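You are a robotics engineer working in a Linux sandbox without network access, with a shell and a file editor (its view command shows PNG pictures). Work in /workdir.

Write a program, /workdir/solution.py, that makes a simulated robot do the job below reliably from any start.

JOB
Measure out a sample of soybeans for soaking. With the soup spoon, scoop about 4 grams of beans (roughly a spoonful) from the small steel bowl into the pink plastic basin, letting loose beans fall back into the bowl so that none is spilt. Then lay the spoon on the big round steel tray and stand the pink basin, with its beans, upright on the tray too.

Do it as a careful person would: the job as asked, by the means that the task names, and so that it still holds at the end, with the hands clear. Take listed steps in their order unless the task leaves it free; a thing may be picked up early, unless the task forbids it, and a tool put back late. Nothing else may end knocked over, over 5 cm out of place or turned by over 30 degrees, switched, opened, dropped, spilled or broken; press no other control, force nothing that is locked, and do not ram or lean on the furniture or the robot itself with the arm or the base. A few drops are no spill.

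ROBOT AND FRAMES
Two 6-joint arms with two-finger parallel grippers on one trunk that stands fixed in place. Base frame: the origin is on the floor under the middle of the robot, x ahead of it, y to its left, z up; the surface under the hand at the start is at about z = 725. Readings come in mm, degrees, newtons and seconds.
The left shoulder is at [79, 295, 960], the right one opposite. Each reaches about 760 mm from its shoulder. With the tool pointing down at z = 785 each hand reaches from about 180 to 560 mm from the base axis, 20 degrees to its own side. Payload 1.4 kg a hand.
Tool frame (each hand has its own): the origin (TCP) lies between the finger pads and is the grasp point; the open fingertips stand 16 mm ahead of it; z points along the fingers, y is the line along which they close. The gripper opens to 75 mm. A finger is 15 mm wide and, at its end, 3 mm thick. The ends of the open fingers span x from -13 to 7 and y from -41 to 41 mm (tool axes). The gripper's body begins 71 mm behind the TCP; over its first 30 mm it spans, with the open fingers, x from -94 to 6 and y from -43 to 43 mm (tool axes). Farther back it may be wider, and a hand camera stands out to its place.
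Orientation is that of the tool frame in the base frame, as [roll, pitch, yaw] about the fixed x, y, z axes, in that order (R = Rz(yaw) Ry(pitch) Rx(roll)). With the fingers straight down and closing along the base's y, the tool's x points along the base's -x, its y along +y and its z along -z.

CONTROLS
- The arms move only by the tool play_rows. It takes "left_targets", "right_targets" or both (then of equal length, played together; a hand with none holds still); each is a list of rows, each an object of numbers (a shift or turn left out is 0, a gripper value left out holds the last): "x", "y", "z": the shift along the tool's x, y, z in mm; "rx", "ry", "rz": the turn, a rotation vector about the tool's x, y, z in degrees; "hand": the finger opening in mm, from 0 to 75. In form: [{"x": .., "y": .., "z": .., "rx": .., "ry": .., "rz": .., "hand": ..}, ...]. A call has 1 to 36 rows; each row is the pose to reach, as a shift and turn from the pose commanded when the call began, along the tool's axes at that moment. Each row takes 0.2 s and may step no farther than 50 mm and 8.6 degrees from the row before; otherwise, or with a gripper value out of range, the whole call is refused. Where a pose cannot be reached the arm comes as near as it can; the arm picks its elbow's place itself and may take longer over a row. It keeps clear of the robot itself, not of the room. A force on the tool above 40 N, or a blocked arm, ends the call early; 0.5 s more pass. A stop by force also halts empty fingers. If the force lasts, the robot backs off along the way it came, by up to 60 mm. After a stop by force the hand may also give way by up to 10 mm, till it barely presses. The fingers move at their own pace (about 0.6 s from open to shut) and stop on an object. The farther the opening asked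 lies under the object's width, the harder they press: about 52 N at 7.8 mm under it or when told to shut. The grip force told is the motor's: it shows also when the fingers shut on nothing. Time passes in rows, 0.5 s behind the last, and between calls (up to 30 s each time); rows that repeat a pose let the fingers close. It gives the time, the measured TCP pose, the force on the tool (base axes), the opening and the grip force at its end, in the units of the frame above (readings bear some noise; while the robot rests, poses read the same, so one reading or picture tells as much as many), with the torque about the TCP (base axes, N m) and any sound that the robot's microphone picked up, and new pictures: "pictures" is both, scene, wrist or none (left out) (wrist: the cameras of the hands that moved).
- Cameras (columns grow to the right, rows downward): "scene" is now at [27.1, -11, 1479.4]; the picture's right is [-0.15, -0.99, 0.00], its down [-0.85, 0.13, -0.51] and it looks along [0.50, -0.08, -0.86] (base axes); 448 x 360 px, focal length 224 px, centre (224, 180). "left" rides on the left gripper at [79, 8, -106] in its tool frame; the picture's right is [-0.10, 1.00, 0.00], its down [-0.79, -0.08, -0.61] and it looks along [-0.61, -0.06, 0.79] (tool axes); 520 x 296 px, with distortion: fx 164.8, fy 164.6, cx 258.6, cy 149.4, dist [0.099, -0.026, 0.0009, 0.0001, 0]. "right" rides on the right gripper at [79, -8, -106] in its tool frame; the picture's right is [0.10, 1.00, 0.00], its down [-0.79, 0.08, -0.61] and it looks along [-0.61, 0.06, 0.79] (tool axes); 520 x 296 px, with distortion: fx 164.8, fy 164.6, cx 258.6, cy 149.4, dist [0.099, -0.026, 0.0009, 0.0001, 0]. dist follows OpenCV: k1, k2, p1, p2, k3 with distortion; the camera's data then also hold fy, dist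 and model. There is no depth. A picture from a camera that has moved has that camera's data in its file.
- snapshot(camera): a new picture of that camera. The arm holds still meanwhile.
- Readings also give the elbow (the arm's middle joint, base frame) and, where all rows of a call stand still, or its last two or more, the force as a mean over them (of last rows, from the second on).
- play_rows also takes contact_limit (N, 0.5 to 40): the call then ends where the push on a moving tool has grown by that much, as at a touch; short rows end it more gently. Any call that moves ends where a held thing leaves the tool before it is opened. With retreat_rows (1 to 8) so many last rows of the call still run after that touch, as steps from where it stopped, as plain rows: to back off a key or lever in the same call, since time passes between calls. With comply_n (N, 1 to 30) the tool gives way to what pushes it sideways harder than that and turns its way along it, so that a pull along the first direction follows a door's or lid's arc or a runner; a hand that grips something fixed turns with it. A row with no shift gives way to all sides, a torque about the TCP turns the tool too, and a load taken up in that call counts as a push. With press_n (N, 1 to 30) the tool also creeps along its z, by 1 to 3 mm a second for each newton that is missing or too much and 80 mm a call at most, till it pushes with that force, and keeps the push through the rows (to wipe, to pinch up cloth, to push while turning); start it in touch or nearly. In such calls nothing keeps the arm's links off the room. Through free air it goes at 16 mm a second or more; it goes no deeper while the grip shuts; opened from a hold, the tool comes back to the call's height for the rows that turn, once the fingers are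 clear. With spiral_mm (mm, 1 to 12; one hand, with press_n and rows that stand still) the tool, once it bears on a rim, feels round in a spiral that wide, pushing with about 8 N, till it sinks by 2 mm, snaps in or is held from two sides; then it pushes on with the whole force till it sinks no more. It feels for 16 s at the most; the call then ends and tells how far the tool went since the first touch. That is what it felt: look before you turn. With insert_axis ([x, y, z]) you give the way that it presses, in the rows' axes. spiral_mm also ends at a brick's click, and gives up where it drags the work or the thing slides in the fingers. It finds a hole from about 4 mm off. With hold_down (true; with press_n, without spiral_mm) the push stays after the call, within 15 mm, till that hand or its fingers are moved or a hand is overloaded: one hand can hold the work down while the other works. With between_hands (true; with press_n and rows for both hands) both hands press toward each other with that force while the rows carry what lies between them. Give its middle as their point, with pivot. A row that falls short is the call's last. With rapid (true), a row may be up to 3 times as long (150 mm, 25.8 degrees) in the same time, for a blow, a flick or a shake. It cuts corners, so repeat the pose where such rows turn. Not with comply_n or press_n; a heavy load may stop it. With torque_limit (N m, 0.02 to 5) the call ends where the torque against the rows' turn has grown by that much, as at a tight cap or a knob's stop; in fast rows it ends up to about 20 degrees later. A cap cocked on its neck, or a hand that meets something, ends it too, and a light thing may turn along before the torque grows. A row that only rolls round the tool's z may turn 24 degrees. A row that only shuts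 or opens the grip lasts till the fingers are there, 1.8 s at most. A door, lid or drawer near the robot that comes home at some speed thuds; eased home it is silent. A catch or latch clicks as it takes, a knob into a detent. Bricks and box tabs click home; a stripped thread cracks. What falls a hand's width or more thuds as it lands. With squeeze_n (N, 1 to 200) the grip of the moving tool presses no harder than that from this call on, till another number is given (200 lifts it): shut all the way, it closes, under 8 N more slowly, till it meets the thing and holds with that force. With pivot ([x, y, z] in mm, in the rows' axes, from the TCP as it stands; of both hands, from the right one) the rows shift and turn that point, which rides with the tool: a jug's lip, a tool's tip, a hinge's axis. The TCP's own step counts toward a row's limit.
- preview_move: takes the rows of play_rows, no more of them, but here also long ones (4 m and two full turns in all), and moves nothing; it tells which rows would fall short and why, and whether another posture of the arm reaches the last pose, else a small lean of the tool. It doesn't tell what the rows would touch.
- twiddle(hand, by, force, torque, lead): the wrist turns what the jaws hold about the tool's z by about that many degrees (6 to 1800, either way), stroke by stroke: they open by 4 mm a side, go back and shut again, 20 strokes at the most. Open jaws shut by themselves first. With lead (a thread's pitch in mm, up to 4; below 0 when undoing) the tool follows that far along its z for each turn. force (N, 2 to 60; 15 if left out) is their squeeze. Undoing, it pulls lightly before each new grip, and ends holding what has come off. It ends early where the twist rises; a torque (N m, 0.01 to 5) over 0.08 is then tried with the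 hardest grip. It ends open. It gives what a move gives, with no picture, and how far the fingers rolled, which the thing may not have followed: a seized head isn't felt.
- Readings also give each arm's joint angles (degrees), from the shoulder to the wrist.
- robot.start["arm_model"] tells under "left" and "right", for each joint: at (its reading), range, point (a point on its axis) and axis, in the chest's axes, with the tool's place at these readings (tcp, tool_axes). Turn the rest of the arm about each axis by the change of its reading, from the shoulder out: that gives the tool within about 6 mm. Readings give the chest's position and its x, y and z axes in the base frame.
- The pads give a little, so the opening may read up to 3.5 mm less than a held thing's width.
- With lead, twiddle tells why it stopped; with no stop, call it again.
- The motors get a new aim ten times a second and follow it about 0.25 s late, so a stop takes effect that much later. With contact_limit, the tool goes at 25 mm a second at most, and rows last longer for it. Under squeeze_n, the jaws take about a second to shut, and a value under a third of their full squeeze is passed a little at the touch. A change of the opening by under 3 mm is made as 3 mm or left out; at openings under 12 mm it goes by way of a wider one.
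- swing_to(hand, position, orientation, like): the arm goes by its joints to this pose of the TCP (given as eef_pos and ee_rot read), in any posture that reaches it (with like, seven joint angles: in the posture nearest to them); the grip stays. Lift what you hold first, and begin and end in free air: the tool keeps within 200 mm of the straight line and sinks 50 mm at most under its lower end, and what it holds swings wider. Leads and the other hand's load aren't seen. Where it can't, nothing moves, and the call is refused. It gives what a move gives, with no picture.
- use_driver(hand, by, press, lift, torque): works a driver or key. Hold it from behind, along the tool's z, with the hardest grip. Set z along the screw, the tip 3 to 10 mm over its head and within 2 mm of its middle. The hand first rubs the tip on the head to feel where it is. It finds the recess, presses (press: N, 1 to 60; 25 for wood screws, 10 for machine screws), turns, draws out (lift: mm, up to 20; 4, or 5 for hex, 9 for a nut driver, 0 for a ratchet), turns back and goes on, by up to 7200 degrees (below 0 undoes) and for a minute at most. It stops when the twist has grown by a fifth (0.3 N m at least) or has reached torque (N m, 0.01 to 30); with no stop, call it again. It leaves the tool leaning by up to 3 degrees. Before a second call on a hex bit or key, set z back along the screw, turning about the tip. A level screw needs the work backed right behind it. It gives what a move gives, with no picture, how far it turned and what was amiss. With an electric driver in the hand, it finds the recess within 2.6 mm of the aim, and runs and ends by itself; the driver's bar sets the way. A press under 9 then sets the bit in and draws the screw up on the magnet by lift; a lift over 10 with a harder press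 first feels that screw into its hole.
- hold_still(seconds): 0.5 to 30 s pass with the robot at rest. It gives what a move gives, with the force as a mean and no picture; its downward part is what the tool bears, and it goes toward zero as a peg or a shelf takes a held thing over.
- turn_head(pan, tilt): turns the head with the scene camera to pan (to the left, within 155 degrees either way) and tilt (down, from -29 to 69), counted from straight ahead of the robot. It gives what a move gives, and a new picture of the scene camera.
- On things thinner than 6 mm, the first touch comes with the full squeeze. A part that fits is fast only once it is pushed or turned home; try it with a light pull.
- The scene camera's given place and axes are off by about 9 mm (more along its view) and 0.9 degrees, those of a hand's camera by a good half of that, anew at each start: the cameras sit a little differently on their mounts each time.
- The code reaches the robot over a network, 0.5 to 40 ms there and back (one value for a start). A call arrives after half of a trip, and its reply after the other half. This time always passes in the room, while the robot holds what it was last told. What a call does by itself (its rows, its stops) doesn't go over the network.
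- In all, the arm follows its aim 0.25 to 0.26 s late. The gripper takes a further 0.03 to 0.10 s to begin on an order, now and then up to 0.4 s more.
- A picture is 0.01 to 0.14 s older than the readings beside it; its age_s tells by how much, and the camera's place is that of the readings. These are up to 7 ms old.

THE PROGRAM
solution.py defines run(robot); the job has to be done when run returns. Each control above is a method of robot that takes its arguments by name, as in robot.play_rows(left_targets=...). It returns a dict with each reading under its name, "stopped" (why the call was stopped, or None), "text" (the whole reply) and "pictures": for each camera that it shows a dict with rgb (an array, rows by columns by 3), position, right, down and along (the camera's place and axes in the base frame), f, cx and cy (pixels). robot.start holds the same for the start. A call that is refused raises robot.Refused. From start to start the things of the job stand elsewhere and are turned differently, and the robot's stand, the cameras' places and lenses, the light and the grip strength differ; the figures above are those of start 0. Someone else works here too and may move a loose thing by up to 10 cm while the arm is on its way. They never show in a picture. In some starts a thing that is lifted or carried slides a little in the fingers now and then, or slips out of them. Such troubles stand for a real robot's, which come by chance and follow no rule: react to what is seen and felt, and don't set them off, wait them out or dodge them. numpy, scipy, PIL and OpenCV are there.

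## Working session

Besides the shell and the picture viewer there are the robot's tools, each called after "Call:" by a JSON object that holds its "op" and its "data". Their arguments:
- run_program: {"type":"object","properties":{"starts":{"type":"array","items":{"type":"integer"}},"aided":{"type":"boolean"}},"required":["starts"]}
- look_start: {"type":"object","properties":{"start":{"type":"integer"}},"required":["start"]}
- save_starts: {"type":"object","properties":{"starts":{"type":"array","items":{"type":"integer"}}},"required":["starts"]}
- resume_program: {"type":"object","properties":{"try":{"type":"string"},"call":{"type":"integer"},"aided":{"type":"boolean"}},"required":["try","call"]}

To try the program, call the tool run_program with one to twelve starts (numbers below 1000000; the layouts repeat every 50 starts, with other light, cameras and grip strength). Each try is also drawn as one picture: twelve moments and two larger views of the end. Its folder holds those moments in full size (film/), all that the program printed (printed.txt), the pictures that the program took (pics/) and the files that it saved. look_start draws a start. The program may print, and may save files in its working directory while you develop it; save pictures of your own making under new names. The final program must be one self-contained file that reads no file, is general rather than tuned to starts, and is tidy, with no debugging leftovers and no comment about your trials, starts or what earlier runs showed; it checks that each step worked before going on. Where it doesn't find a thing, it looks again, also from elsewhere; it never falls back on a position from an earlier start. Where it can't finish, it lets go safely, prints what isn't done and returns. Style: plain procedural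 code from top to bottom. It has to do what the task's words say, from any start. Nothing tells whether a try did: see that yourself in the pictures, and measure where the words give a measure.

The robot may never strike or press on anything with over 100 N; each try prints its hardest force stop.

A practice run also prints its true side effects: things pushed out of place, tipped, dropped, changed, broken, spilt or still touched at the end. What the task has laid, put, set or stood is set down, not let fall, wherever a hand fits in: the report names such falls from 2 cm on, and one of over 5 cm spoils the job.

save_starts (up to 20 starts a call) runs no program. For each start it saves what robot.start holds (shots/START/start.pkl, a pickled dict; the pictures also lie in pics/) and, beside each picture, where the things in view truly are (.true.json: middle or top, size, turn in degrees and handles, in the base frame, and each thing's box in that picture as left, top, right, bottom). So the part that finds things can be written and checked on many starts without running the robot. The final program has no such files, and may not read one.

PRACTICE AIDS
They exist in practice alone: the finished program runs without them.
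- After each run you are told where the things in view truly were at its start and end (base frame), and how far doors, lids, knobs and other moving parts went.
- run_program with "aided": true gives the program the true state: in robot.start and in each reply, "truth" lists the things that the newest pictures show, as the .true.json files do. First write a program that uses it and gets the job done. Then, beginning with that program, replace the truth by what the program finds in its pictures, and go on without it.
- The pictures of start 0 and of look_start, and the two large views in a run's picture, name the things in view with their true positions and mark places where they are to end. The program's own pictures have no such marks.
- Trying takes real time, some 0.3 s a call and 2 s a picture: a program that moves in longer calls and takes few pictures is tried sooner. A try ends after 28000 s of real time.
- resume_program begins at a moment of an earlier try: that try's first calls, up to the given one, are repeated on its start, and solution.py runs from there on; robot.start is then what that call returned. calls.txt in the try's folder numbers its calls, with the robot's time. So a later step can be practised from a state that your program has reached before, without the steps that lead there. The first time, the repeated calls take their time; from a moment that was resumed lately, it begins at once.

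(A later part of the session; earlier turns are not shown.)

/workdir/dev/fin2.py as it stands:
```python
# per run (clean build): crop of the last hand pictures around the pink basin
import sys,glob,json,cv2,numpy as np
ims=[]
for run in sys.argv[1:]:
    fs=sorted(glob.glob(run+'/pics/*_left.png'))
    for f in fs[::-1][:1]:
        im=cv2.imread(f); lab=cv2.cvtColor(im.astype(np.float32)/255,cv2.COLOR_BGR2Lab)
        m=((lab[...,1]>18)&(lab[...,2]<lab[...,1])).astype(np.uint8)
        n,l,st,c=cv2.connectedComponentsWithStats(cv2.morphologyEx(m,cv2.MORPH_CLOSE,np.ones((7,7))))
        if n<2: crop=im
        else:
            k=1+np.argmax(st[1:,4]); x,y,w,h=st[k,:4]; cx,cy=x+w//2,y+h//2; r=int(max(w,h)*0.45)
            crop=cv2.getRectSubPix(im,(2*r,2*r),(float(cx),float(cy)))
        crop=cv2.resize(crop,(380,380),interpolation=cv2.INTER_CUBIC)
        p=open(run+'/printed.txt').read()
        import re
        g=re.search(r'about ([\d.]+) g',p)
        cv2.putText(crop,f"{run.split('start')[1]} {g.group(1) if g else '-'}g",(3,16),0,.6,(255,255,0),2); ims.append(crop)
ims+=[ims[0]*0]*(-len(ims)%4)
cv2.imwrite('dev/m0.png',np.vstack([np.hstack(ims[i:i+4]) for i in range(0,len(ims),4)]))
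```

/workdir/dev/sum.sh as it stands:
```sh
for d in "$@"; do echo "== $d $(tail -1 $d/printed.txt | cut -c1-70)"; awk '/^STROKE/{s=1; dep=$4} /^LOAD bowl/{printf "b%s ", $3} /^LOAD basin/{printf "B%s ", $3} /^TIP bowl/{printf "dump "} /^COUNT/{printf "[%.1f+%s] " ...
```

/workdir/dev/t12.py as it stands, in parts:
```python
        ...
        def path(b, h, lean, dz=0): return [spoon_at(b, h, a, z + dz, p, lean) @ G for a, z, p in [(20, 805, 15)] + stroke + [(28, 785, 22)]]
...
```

Call:
{"op": "run_program", "data": {"starts": [5029,5005,5012,5016,5021,5026,5031,5034,5038,5043,5046,5049]}}

```text
start 5029: the program ran to its end; ended at 332 s after 178 calls; force stops 0; side effects: none; picture: runs/067_start5029/film.png
truly, at the start (base frame, mm): soup spoon middle [315.0, 158.0, 731.0], turned 72.0 degrees; steel bowl middle [520.0, 0.0, 755.0], turned 90.0 degrees; plastic basin middle [672.0, 177.0, 751.0], turned -100.0 degrees; round tray middle [460.0, -228.0, 735.0], turned 90.0 degrees
truly, at the end (base frame, mm): soup spoon middle [486.0, -164.0, 735.0], turned 106.0 degrees; steel bowl middle [520.0, 0.0, 755.0], turned 90.0 degrees; plastic basin middle [424.0, -249.0, 755.0], turned -134.0 degrees; round tray middle [459.0, -227.0, 735.0], turned 90.0 degrees; tea cup middle [501.0, -669.0, 781.0], turned 90.0 degrees
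Done: the basin holds about 4.3 g and stands on the tray with the spoon.

start 5005: the program ran to its end; ended at 357 s after 183 calls; force stops 0; side effects: none; picture: runs/067_start5005/film.png
truly, at the start (base frame, mm): soup spoon middle [239.0, 139.0, 731.0], turned 37.0 degrees; steel bowl middle [420.0, 100.0, 755.0], turned 90.0 degrees; plastic basin middle [485.0, 246.0, 751.0], turned -91.0 degrees; round tray middle [360.0, -128.0, 735.0], turned 90.0 degrees
truly, at the end (base frame, mm): soup spoon middle [320.0, -151.0, 735.0], turned -29.0 degrees; steel bowl middle [420.0, 100.0, 755.0], turned 90.0 degrees; plastic basin middle [433.0, -129.0, 755.0], turned -121.0 degrees; round tray middle [359.0, -128.0, 735.0], turned 90.0 degrees; tea cup middle [401.0, -569.0, 781.0], turned 90.0 degrees; tea cup middle [408.0, -645.0, 781.0], turned 90.0 degrees; tea cup middle [472.0, -648.0, 781.0], turned 90.0 degrees; tea tray middle [515.0, -500.0, 742.0], turned 87.0 degrees; teapot lid middle [568.0, -616.0, 888.0], turned -120.0 degrees; teapot middle [569.0, -613.0, 818.0], turned -120.0 degrees
Done: the basin holds about 4.3 g and stands on the tray with the spoon.

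start 5012: the program ran to its end; ended at 386 s after 183 calls; force stops 0; side effects: none; picture: runs/067_start5012/film.png
truly, at the start (base frame, mm): soup spoon middle [255.0, 290.0, 731.0], turned 118.0 degrees; steel bowl middle [470.0, 100.0, 755.0], turned 90.0 degrees; plastic basin middle [504.0, 378.0, 751.0], turned 64.0 degrees; round tray middle [410.0, -128.0, 735.0], turned 90.0 degrees
truly, at the end (base frame, mm): soup spoon middle [454.0, -99.0, 735.0], turned 104.0 degrees; steel bowl middle [470.0, 100.0, 755.0], turned 90.0 degrees; plastic basin middle [407.0, -203.0, 755.0], turned 6.0 degrees; round tray middle [410.0, -128.0, 735.0], turned 90.0 degrees; tea cup middle [451.0, -569.0, 781.0], turned 90.0 degrees; tea cup middle [458.0, -645.0, 781.0], turned 90.0 degrees; tea cup middle [522.0, -648.0, 781.0], turned 90.0 degrees; tea tray middle [565.0, -500.0, 742.0], turned 87.0 degrees; teapot lid middle [618.0, -616.0, 888.0], turned -120.0 degrees
Done: the basin holds about 4.3 g and stands on the tray with the spoon.

start 5016: the program ran to its end; ended at 193 s after 110 calls; force stops 0; side effects: none; picture: runs/067_start5016/film.png
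truly, at the start (base frame, mm): soup spoon middle [363.0, 106.0, 731.0], turned 17.0 degrees; steel bowl middle [570.0, 91.0, 755.0], turned 7.0 degrees; plastic basin middle [579.0, 267.0, 751.0], turned 177.0 degrees; round tray middle [460.0, -178.0, 735.0], turned 90.0 degrees
truly, at the end (base frame, mm): soup spoon middle [502.0, -151.0, 735.0], turned 102.0 degrees; steel bowl middle [570.0, 91.0, 755.0], turned 7.0 degrees; plastic basin middle [421.0, -246.0, 755.0], turned 129.0 degrees; round tray middle [460.0, -176.0, 735.0], turned 90.0 degrees; tea cup middle [502.0, -619.0, 781.0], turned 90.0 degrees; tea cup middle [508.0, -695.0, 781.0], turned 90.0 degrees
Done: the basin holds about 3.8 g and stands on the tray with the spoon.

start 5021: the program ran to its end; ended at 257 s after 133 calls; force stops 0; side effects: none; picture: runs/067_start5021/film.png
truly, at the start (base frame, mm): soup spoon middle [266.0, 260.0, 731.0], turned 30.0 degrees; steel bowl middle [470.0, 100.0, 755.0], turned 90.0 degrees; plastic basin middle [526.0, 356.0, 751.0], turned -105.0 degrees; round tray middle [410.0, -128.0, 735.0], turned 90.0 degrees
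truly, at the end (base frame, mm): soup spoon middle [448.0, -102.0, 735.0], turned 104.0 degrees; steel bowl middle [470.0, 100.0, 755.0], turned 90.0 degrees; plastic basin middle [392.0, -209.0, 755.0], turned -166.0 degrees; round tray middle [410.0, -128.0, 735.0], turned 90.0 degrees; tea cup middle [451.0, -569.0, 781.0], turned 90.0 degrees; tea cup middle [458.0, -645.0, 781.0], turned 90.0 degrees; tea cup middle [522.0, -648.0, 781.0], turned 90.0 degrees; tea tray middle [565.0, -500.0, 742.0], turned 87.0 degrees; teapot lid middle [618.0, -616.0, 888.0], turned -120.0 degrees
Done: the basin holds about 3.8 g and stands on the tray with the spoon.

start 5026: the program ran to its end; ended at 309 s after 146 calls; force stops 0; side effects: none; picture: runs/067_start5026/film.png
truly, at the start (base frame, mm): soup spoon middle [362.0, 348.0, 731.0], turned -39.0 degrees; steel bowl middle [408.0, 130.0, 755.0], turned -17.0 degrees; plastic basin middle [583.0, 210.0, 751.0], turned -1.0 degrees; round tray middle [460.0, -178.0, 735.0], turned 90.0 degrees
truly, at the end (base frame, mm): soup spoon middle [498.0, -147.0, 735.0], turned 104.0 degrees; steel bowl middle [408.0, 130.0, 755.0], turned -17.0 degrees; plastic basin middle [417.0, -239.0, 755.0], turned -37.0 degrees; round tray middle [460.0, -178.0, 735.0], turned 90.0 degrees; tea cup middle [501.0, -619.0, 781.0], turned 90.0 degrees; tea cup middle [508.0, -695.0, 781.0], turned 90.0 degrees
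Done: the basin holds about 3.8 g and stands on the tray with the spoon.

start 5031: the program ran to its end; ended at 621 s after 316 calls; force stops 0; side effects: none; picture: runs/067_start5031/film.png
truly, at the start (base frame, mm): soup spoon middle [269.0, 145.0, 731.0], turned 98.0 degrees; steel bowl middle [470.0, 50.0, 755.0], turned 90.0 degrees; plastic basin middle [592.0, 250.0, 751.0], turned -163.0 degrees; round tray middle [410.0, -178.0, 735.0], turned 90.0 degrees
truly, at the end (base frame, mm): soup spoon middle [454.0, -151.0, 735.0], turned 101.0 degrees; steel bowl middle [470.0, 50.0, 755.0], turned 90.0 degrees; plastic basin middle [397.0, -252.0, 755.0], turned 153.0 degrees; round tray middle [410.0, -178.0, 735.0], turned 90.0 degrees; tea cup middle [451.0, -619.0, 781.0], turned 90.0 degrees; tea cup middle [458.0, -695.0, 781.0], turned 90.0 degrees; tea tray middle [565.0, -550.0, 742.0], turned 87.0 degrees; tea cup middle [522.0, -698.0, 781.0], turned 90.0 degrees
Done: the basin holds about 3.8 g and stands on the tray with the spoon.

start 5034: the program ran to its end; ended at 315 s after 165 calls; force stops 0; side effects: none; picture: runs/067_start5034/film.png
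truly, at the start (base frame, mm): soup spoon middle [272.0, 165.0, 731.0], turned -175.0 degrees; steel bowl middle [420.0, 100.0, 755.0], turned 90.0 degrees; plastic basin middle [484.0, 262.0, 751.0], turned -3.0 degrees; round tray middle [360.0, -128.0, 735.0], turned 90.0 degrees
truly, at the end (base frame, mm): soup spoon middle [395.0, -101.0, 735.0], turned 100.0 degrees; steel bowl middle [420.0, 100.0, 755.0], turned 90.0 degrees; plastic basin middle [340.0, -199.0, 755.0], turned -54.0 degrees; round tray middle [360.0, -128.0, 735.0], turned 90.0 degrees; tea cup middle [401.0, -569.0, 781.0], turned 90.0 degrees; tea cup middle [408.0, -645.0, 781.0], turned 90.0 degrees; tea cup middle [472.0, -648.0, 781.0], turned 90.0 degrees; tea tray middle [515.0, -500.0, 742.0], turned 87.0 degrees; teapot lid middle [568.0, -616.0, 888.0], turned -120.0 degrees; teapot middle [569.0, -613.0, 818.0], turned -120.0 degrees
Done: the basin holds about 4.9 g and stands on the tray with the spoon.

start 5038: the program ran to its end; ended at 338 s after 171 calls; force stops 0; side effects: none; picture: runs/067_start5038/film.png
truly, at the start (base frame, mm): soup spoon middle [324.0, 277.0, 731.0], turned 62.0 degrees; steel bowl middle [470.0, 100.0, 755.0], turned 90.0 degrees; plastic basin middle [525.0, 280.0, 751.0], turned 78.0 degrees; round tray middle [410.0, -128.0, 735.0], turned 90.0 degrees
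truly, at the end (base frame, mm): soup spoon middle [450.0, -90.0, 735.0], turned 105.0 degrees; steel bowl middle [470.0, 100.0, 755.0], turned 90.0 degrees; plastic basin middle [397.0, -197.0, 755.0], turned 36.0 degrees; round tray middle [410.0, -128.0, 735.0], turned 90.0 degrees; tea cup middle [452.0, -569.0, 781.0], turned 90.0 degrees; tea cup middle [458.0, -645.0, 781.0], turned 90.0 degrees; tea cup middle [523.0, -648.0, 781.0], turned 90.0 degrees; tea tray middle [565.0, -500.0, 742.0], turned 87.0 degrees; teapot lid middle [618.0, -616.0, 888.0], turned -120.0 degrees
Done: the basin holds about 3.8 g and stands on the tray with the spoon.

start 5043: the program ran to its end; ended at 338 s after 166 calls; force stops 0; side effects: none; picture: runs/067_start5043/film.png
truly, at the start (base frame, mm): soup spoon middle [282.0, 217.0, 731.0], turned 59.0 degrees; steel bowl middle [470.0, 100.0, 755.0], turned 90.0 degrees; plastic basin middle [592.0, 303.0, 751.0], turned -91.0 degrees; round tray middle [410.0, -128.0, 735.0], turned 90.0 degrees
truly, at the end (base frame, mm): soup spoon middle [450.0, -103.0, 735.0], turned 101.0 degrees; steel bowl middle [470.0, 100.0, 755.0], turned 90.0 degrees; plastic basin middle [387.0, -206.0, 755.0], turned -144.0 degrees; round tray middle [410.0, -129.0, 735.0], turned 90.0 degrees; tea cup middle [452.0, -569.0, 781.0], turned 90.0 degrees; tea cup middle [458.0, -645.0, 781.0], turned 90.0 degrees; tea cup middle [523.0, -648.0, 781.0], turned 90.0 degrees; tea tray middle [565.0, -500.0, 742.0], turned 87.0 degrees; teapot lid middle [618.0, -616.0, 888.0], turned -120.0 degrees
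Done: the basin holds about 4.3 g and stands on the tray with the spoon.

start 5046: the program ran to its end; ended at 325 s after 176 calls; force stops 0; side effects: none; picture: runs/067_start5046/film.png
truly, at the start (base frame, mm): soup spoon middle [347.0, 213.0, 731.0], turned 101.0 degrees; steel bowl middle [428.0, 36.0, 755.0], turned 170.0 degrees; plastic basin middle [673.0, 155.0, 751.0], turned -97.0 degrees; round tray middle [460.0, -228.0, 735.0], turned 90.0 degrees
truly, at the end (base frame, mm): soup spoon middle [516.0, -198.0, 735.0], turned 96.0 degrees; steel bowl middle [428.0, 36.0, 755.0], turned 170.0 degrees; plastic basin middle [399.0, -274.0, 755.0], turned -137.0 degrees; round tray middle [460.0, -227.0, 735.0], turned 90.0 degrees; tea cup middle [501.0, -669.0, 781.0], turned 90.0 degrees
Done: the basin holds about 4.3 g and stands on the tray with the spoon.

start 5049: the program ran to its end; ended at 160 s after 103 calls; force stops 0; side effects: none; picture: runs/067_start5049/film.png
truly, at the start (base frame, mm): soup spoon middle [347.0, 214.0, 731.0], turned -68.0 degrees; steel bowl middle [470.0, 50.0, 755.0], turned 90.0 degrees; plastic basin middle [549.0, 225.0, 751.0], turned 79.0 degrees; round tray middle [410.0, -178.0, 735.0], turned 90.0 degrees
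truly, at the end (base frame, mm): soup spoon middle [436.0, -144.0, 735.0], turned 103.0 degrees; steel bowl middle [470.0, 50.0, 755.0], turned 90.0 degrees; plastic basin middle [368.0, -230.0, 755.0], turned 34.0 degrees; round tray middle [410.0, -178.0, 735.0], turned 90.0 degrees; tea cup middle [452.0, -619.0, 781.0], turned 90.0 degrees; tea cup middle [458.0, -695.0, 781.0], turned 90.0 degrees; tea tray middle [565.0, -550.0, 742.0], turned 87.0 degrees; tea cup middle [523.0, -698.0, 781.0], turned 90.0 degrees
Done: the basin holds about 3.8 g and stands on the tray with the spoon.
```

```bash
cd /workdir && python3 -W ignore dev/fin2.py runs/067_*; for r in runs/067_*; do echo -n "$r scene=$(ls $r/pics/*_scene.png | wc -l) left=$(ls $r/pics/*_left.png | wc -l) "; grep -c -i "left the tool" $r/calls.txt; done; head -5 runs/067_start5031/calls.txt; cat dev/t73.py
```

```text
runs/067_start5005 scene=4 left=47 0
runs/067_start5012 scene=4 left=48 0
runs/067_start5016 scene=4 left=26 0
runs/067_start5021 scene=4 left=33 0
runs/067_start5026 scene=4 left=41 0
runs/067_start5029 scene=6 left=43 0
runs/067_start5031 scene=8 left=77 0
runs/067_start5034 scene=4 left=43 0
runs/067_start5038 scene=4 left=44 0
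runs/067_start5043 scene=4 left=43 0
runs/067_start5046 scene=6 left=45 0
runs/067_start5049 scene=4 left=24 0
1 1.7 s swing_to
2 3.0 s swing_to
3 3.8 s play_rows
4 3.8 s snapshot
5 5.0 s play_rows
import sys,glob,cv2,numpy as np,os
fs=[f for f in sorted(glob.glob(sys.argv[1]+'/pics/*.png')) if 'right' not in f][int(sys.argv[2]):int(sys.argv[3])]
ims=[]
for f in fs:
    im=cv2.resize(cv2.imread(f),(390,222)); cv2.putText(im,os.path.basename(f)[:-4],(3,16),0,.55,(0,255,0),2); ims.append(im)
ims+=[ims[0]*0]*(-len(ims)%4)
cv2.imwrite('dev/m0.png',np.vstack([np.hstack(ims[i:i+4]) for i in range(0,len(ims),4)]))
```

View /workdir/dev/m0.png

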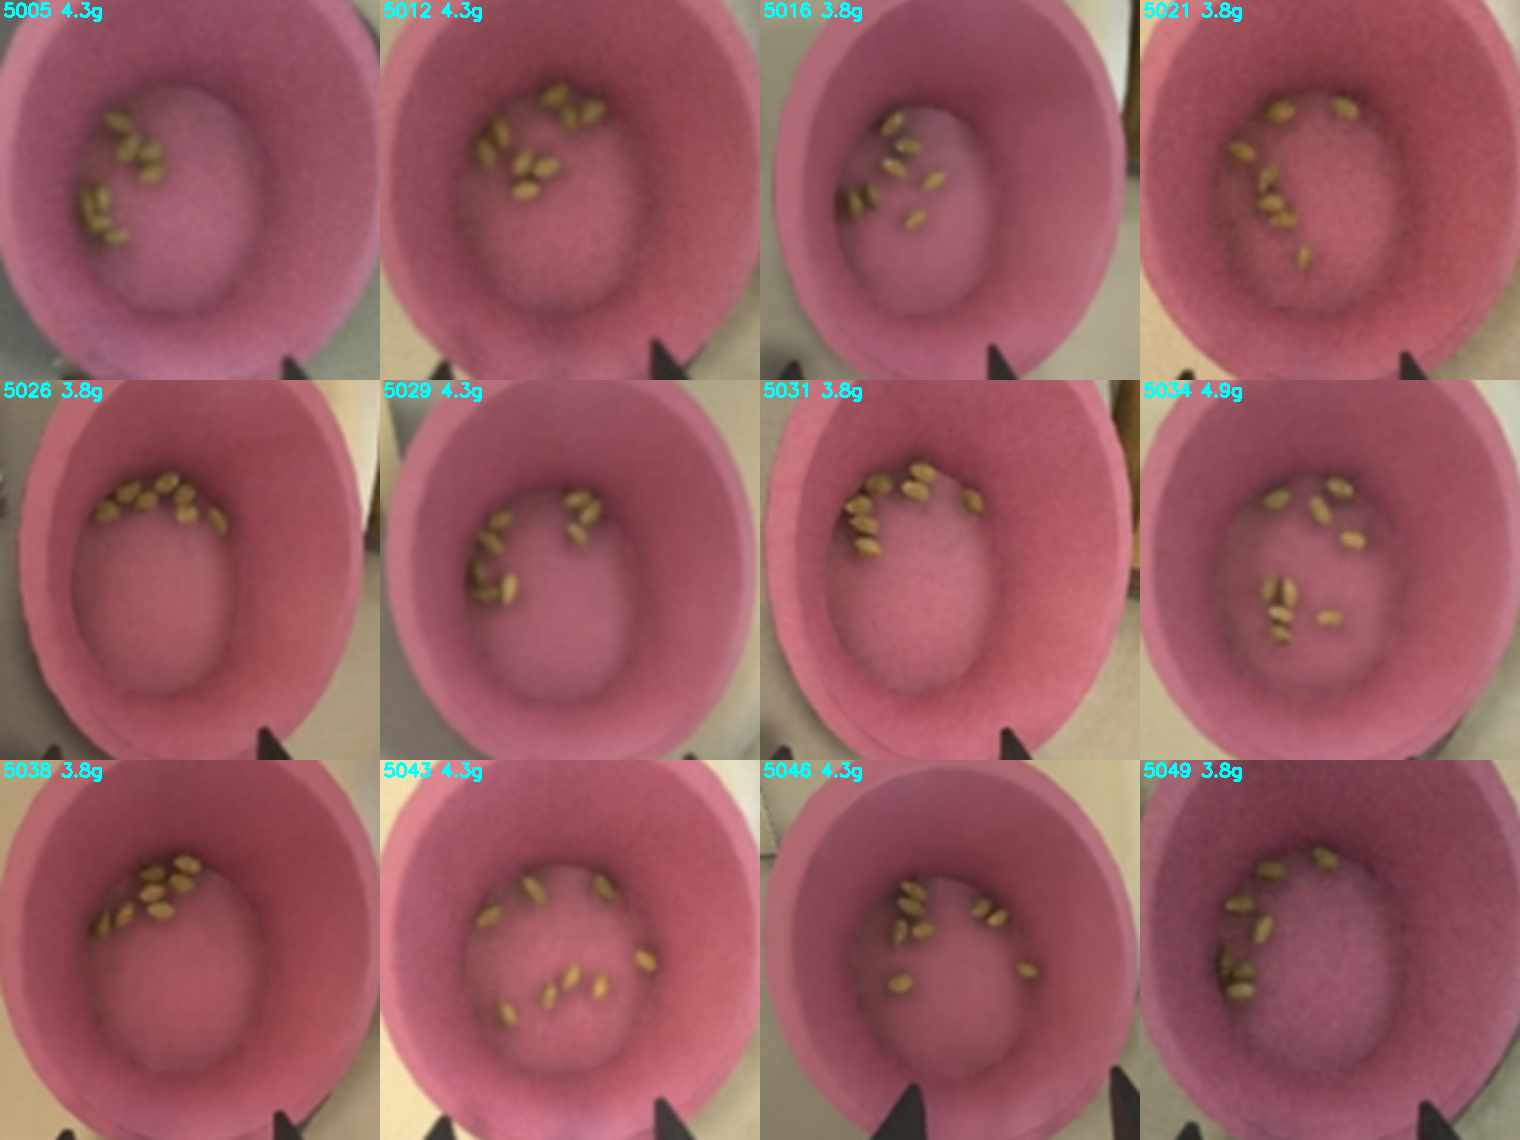

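```bash
cd /workdir && for s in 5029 5031 5046; do ls runs/067_start$s/pics/*.png | grep -v right | xargs -n1 basename | cat -n | grep scene | awk '{printf "%s:%s ", $1-1, $2} END{print ""}'; done; python3 dev/t73.py runs/067_start5029 0 24; cp dev/m0.png dev/m1.png; python3 dev/t73.py runs/067_start5046 0 24; cp dev/m0.png dev/m2.png
```

```text
1:000_scene.png 2:004_scene.png 3:006_scene.png 9:050_scene.png 10:052_scene.png 48:211_scene.png 
1:000_scene.png 2:004_scene.png 3:006_scene.png 10:044_scene.png 13:063_scene.png 14:065_scene.png 36:181_scene.png 84:360_scene.png 
1:000_scene.png 2:004_scene.png 3:006_scene.png 9:052_scene.png 10:054_scene.png 50:207_scene.png 
```

View /workdir/dev/m1.png

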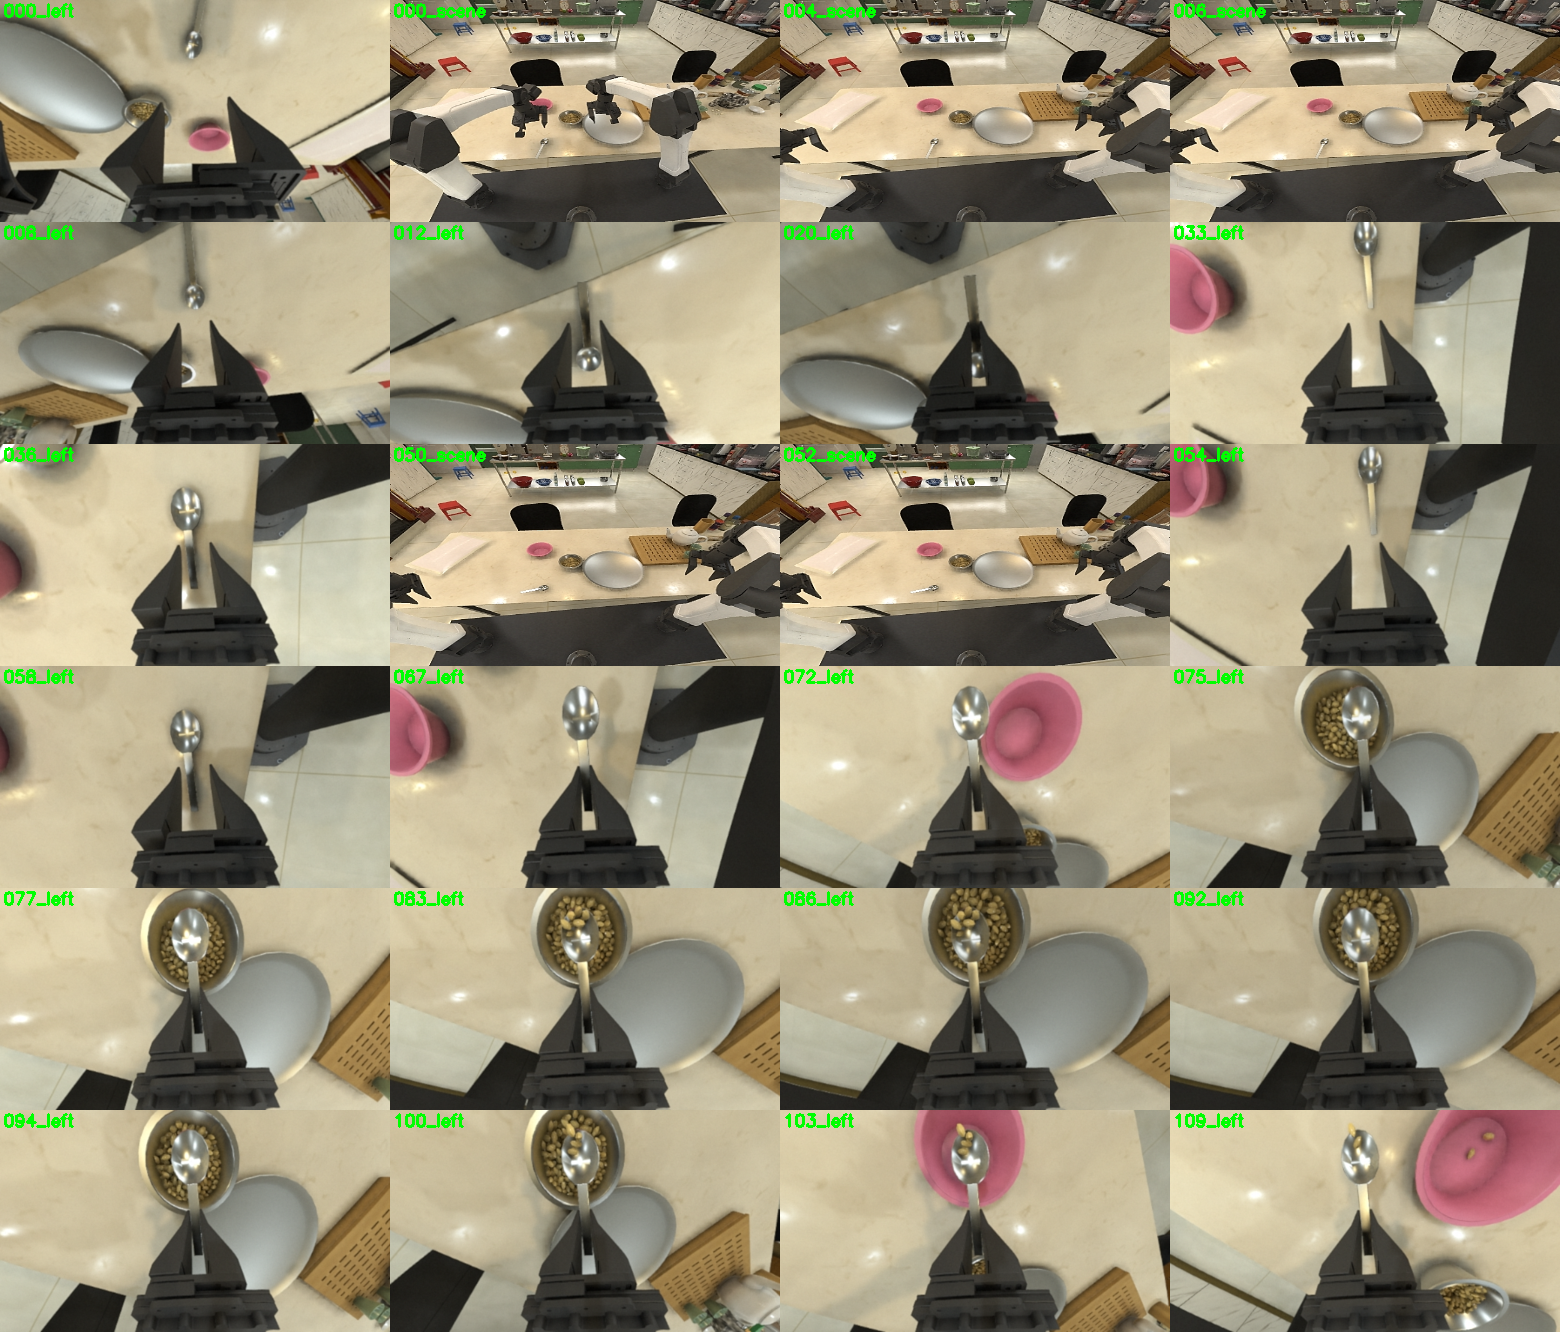

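View /workdir/dev/m2.png

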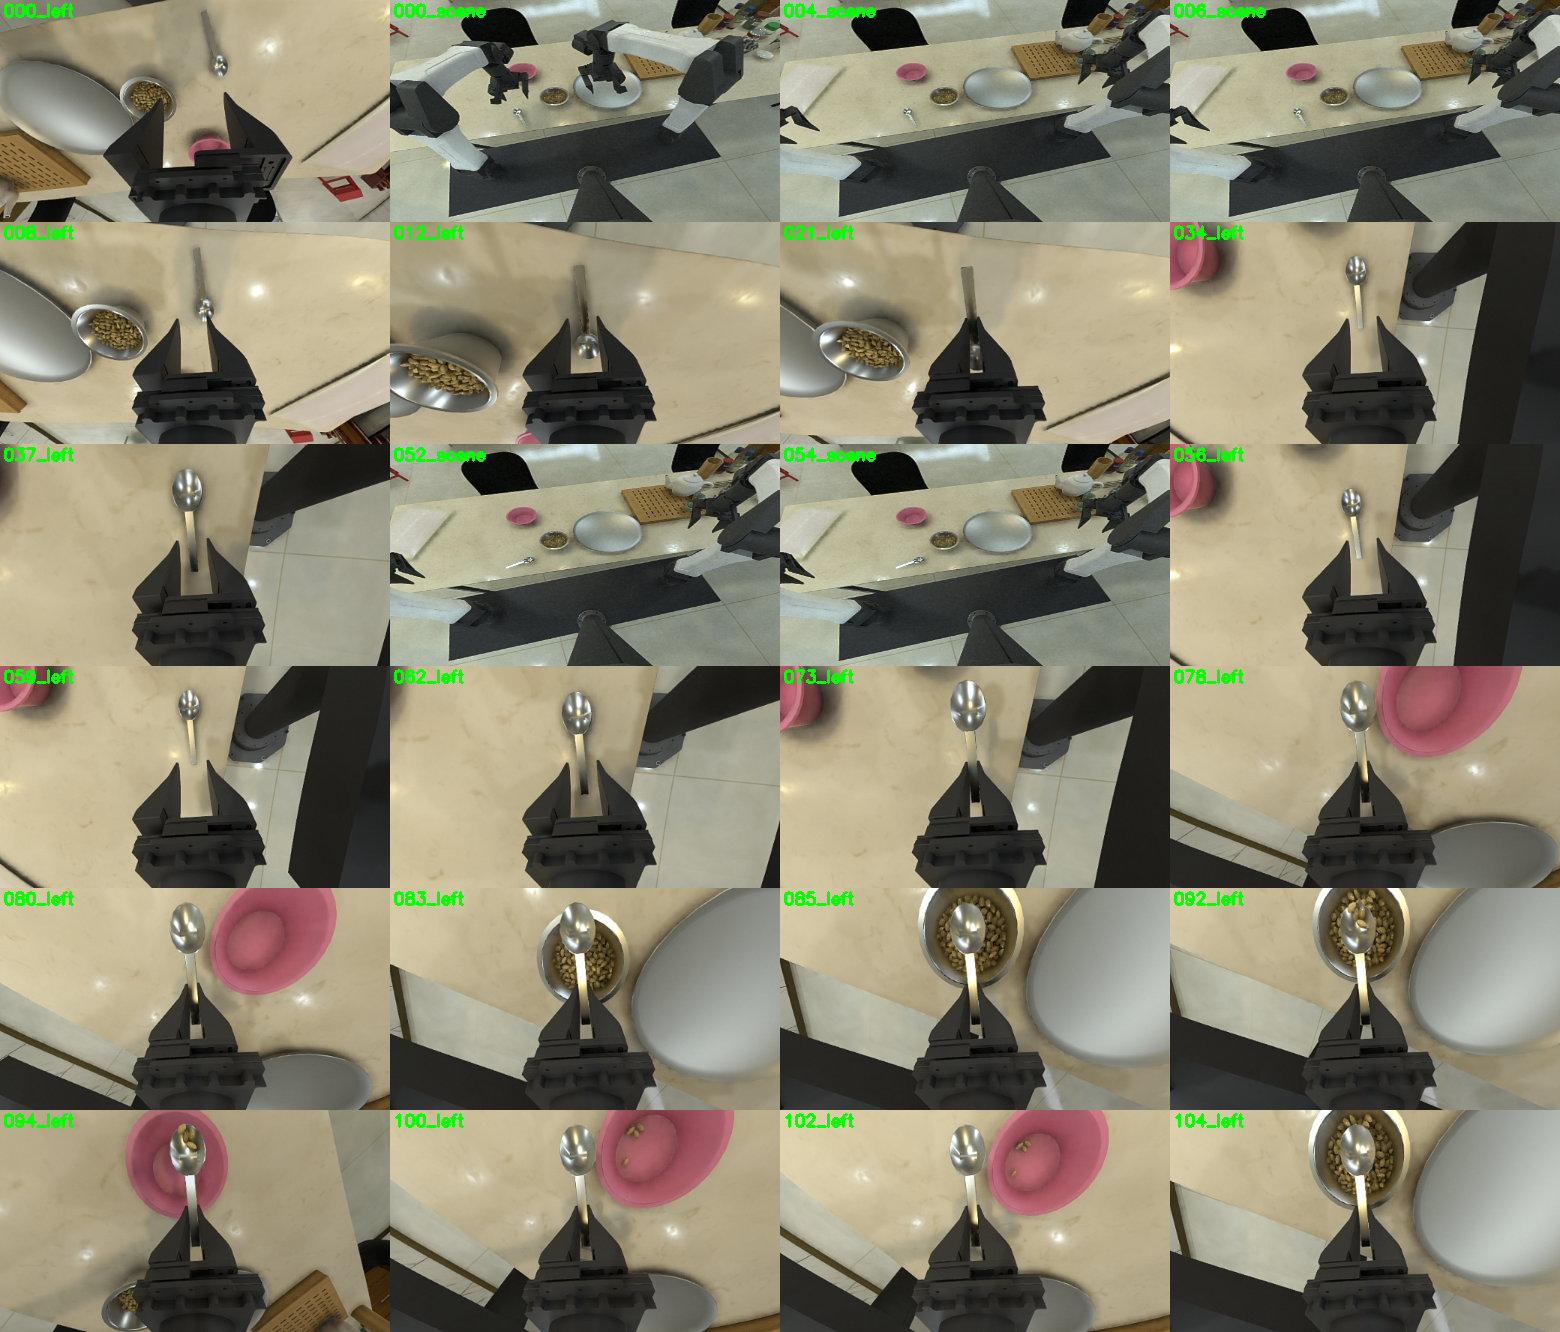

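```bash
cd /workdir && python3 dev/t73.py runs/067_start5031 4 44; cp dev/m0.png dev/m1.png; sh dev/sum.sh runs/06[3-5]_* | grep -B1 "left the tool" | cut -c1-170; for s in 5029 5046; do echo $s; sed -n 30,45p runs/067_start$s/calls.txt | tr '\n' ';'; done; grep -n -B14 "left the tool" runs/066_start4241/dbg.txt | cut -c1-200 | head -40
```

```text
== runs/064_start529 Done: the basin holds about 3.8 g and stands on the tray with the spoo
g relay g <stopped in row 5 (left hand): the held thing left the tool; > g [0.0+0.0] |0| b6.2 B5.6 [6.0+0.0] |-3| b5.5 dump b0.0 |-7| b1.2 B0.9 [7.0+0.0] FINAL 7.0 p p re
5029
30 40.5 s play_rows;31 40.6 s snapshot;32 42.5 s play_rows;33 43.8 s play_rows;34 44.8 s play_rows;35 45.7 s play_rows;36 46.4 s play_rows;37 47.7 s play_rows;38 49.3 s play_rows;39 50.8 s play_rows;40 51.7 s play_rows;41 54.5 s play_rows;42 54.5 s snapshot;43 55.7 s play_rows;44 55.7 s snapshot;45 58.7 s play_rows;5046
30 40.5 s play_rows;31 41.6 s play_rows;32 41.6 s snapshot;33 43.6 s play_rows;34 45.0 s play_rows;35 45.9 s play_rows;36 46.8 s play_rows;37 47.7 s play_rows;38 48.4 s play_rows;39 49.9 s play_rows;40 51.8 s play_rows;41 53.1 s play_rows;42 54.1 s play_rows;43 56.8 s play_rows;44 56.8 s snapshot;45 58.0 s play_rows;60-[31] play_rows near t=42.3 p=[255.0, 387.0, 766.6] F=[1.0, -0.1, 2.8] w=33.8
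61-   want [258.4 388.1 767.9] off [-3.4 -1.1 -1.3]
62-[32] snapshot near t=None p=None F=None w=None
63-   confirm [ 255.5  367.9  730.5 -105.8] 0.76 0.93
64-[33] play_rows grasp t=44.1 p=[262.1, 392.2, 762.5] F=[-3.2, -3.3, 3.3] w=33.8
65-   want [262.2 392.  763.9] off [-0.1  0.2 -1.4]
66-[34] play_rows grasp t=45.5 p=[261.7, 393.5, 748.8] F=[-0.6, -1.1, 0.8] w=33.8
67-   want [262.2 392.  749.9] off [-0.5  1.5 -1.1]
68-[35] play_rows grasp t=46.4 p=[261.1, 391.4, 746.7] F=[-2.2, -0.9, 5.0] w=33.8
69-   want [262.2 392.  742.9] off [-1.1 -0.6  3.8]
70-[36] play_rows grasp t=47.3 p=[261.2, 392.2, 746.4] F=[-0.5, -0.1, 8.3] w=33.8
71-   want [262.2 392.  735.9] off [-1.   0.2 10.5]
72-[37] play_rows grasp t=48.1 p=[260.7, 391.7, 746.9] F=[2.7, 2.3, -1.9] w=33.8
73-[38] play_rows grasp t=49.4 p=[259.5, 390.9, 746.9] F=[1.5, 2.2, 0.4] w=11.2
74:[39] play_rows grasp t=51.4 p=[263.3, 392.0, 825.4] F=[0.0, 1.3, 0.1] w=0.0 STOP stopped in row 5 (left hand): the held thing left the tool; the commanded pose is now the measured one
75:   TEXT ['stopped in row 5 (left hand): the held thing left the tool; the commanded pose is now the measured one']
76:RECOVER stopped in row 5 (left hand): the held thing left the tool; the commanded pose is now the measured one
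```

View /workdir/dev/m1.png

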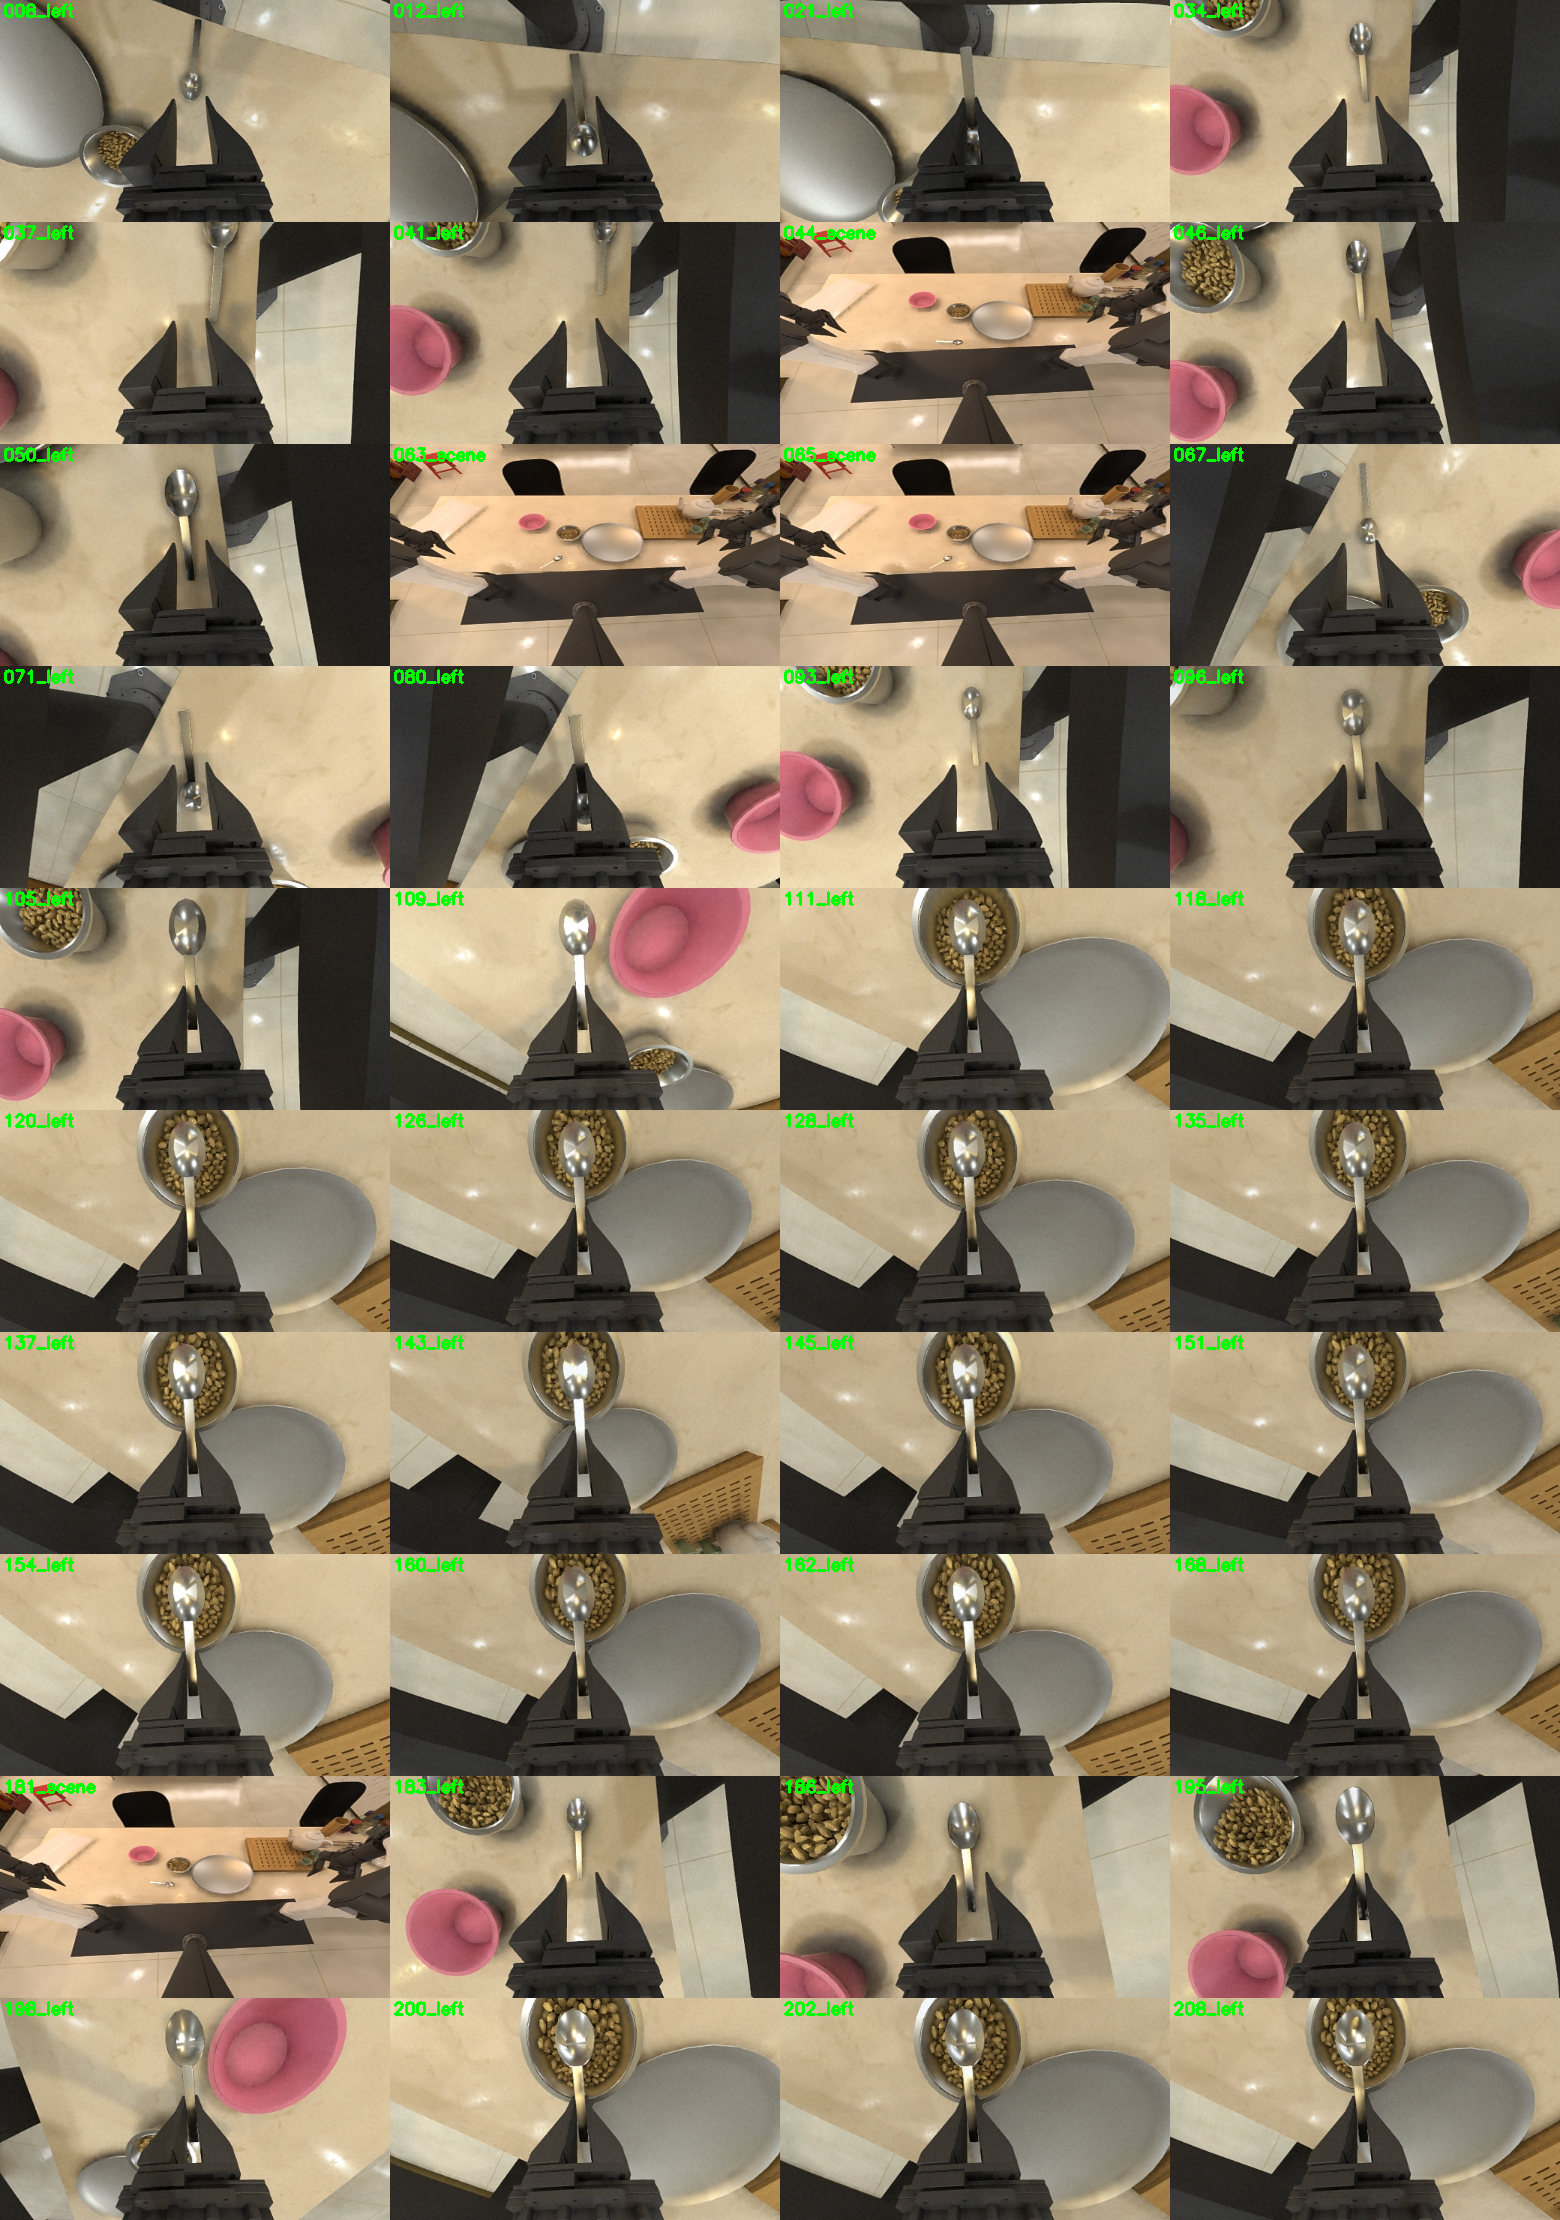

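```bash
cd /workdir && python3 - <<'E'
import glob,cv2,numpy as np,os
fs=sorted(glob.glob('runs/067_start5034/pics/*_left.png'))[7:35]
ims=[]
for f in fs:
    im=cv2.imread(f)[0:150,190:440]; im=cv2.resize(im,(400,240),interpolation=cv2.INTER_CUBIC); cv2.putText(im,os.path.basename(f)[:3],(3,16),0,.55,(0,255,0),2); ims.append(im)
ims+=[ims[0]*0]*(-len(ims)%4)
cv2.imwrite('dev/m1.png',np.vstack([np.hstack(ims[i:i+4]) for i in range(0,len(ims),4)]))
E
```

```text
(no output)
```

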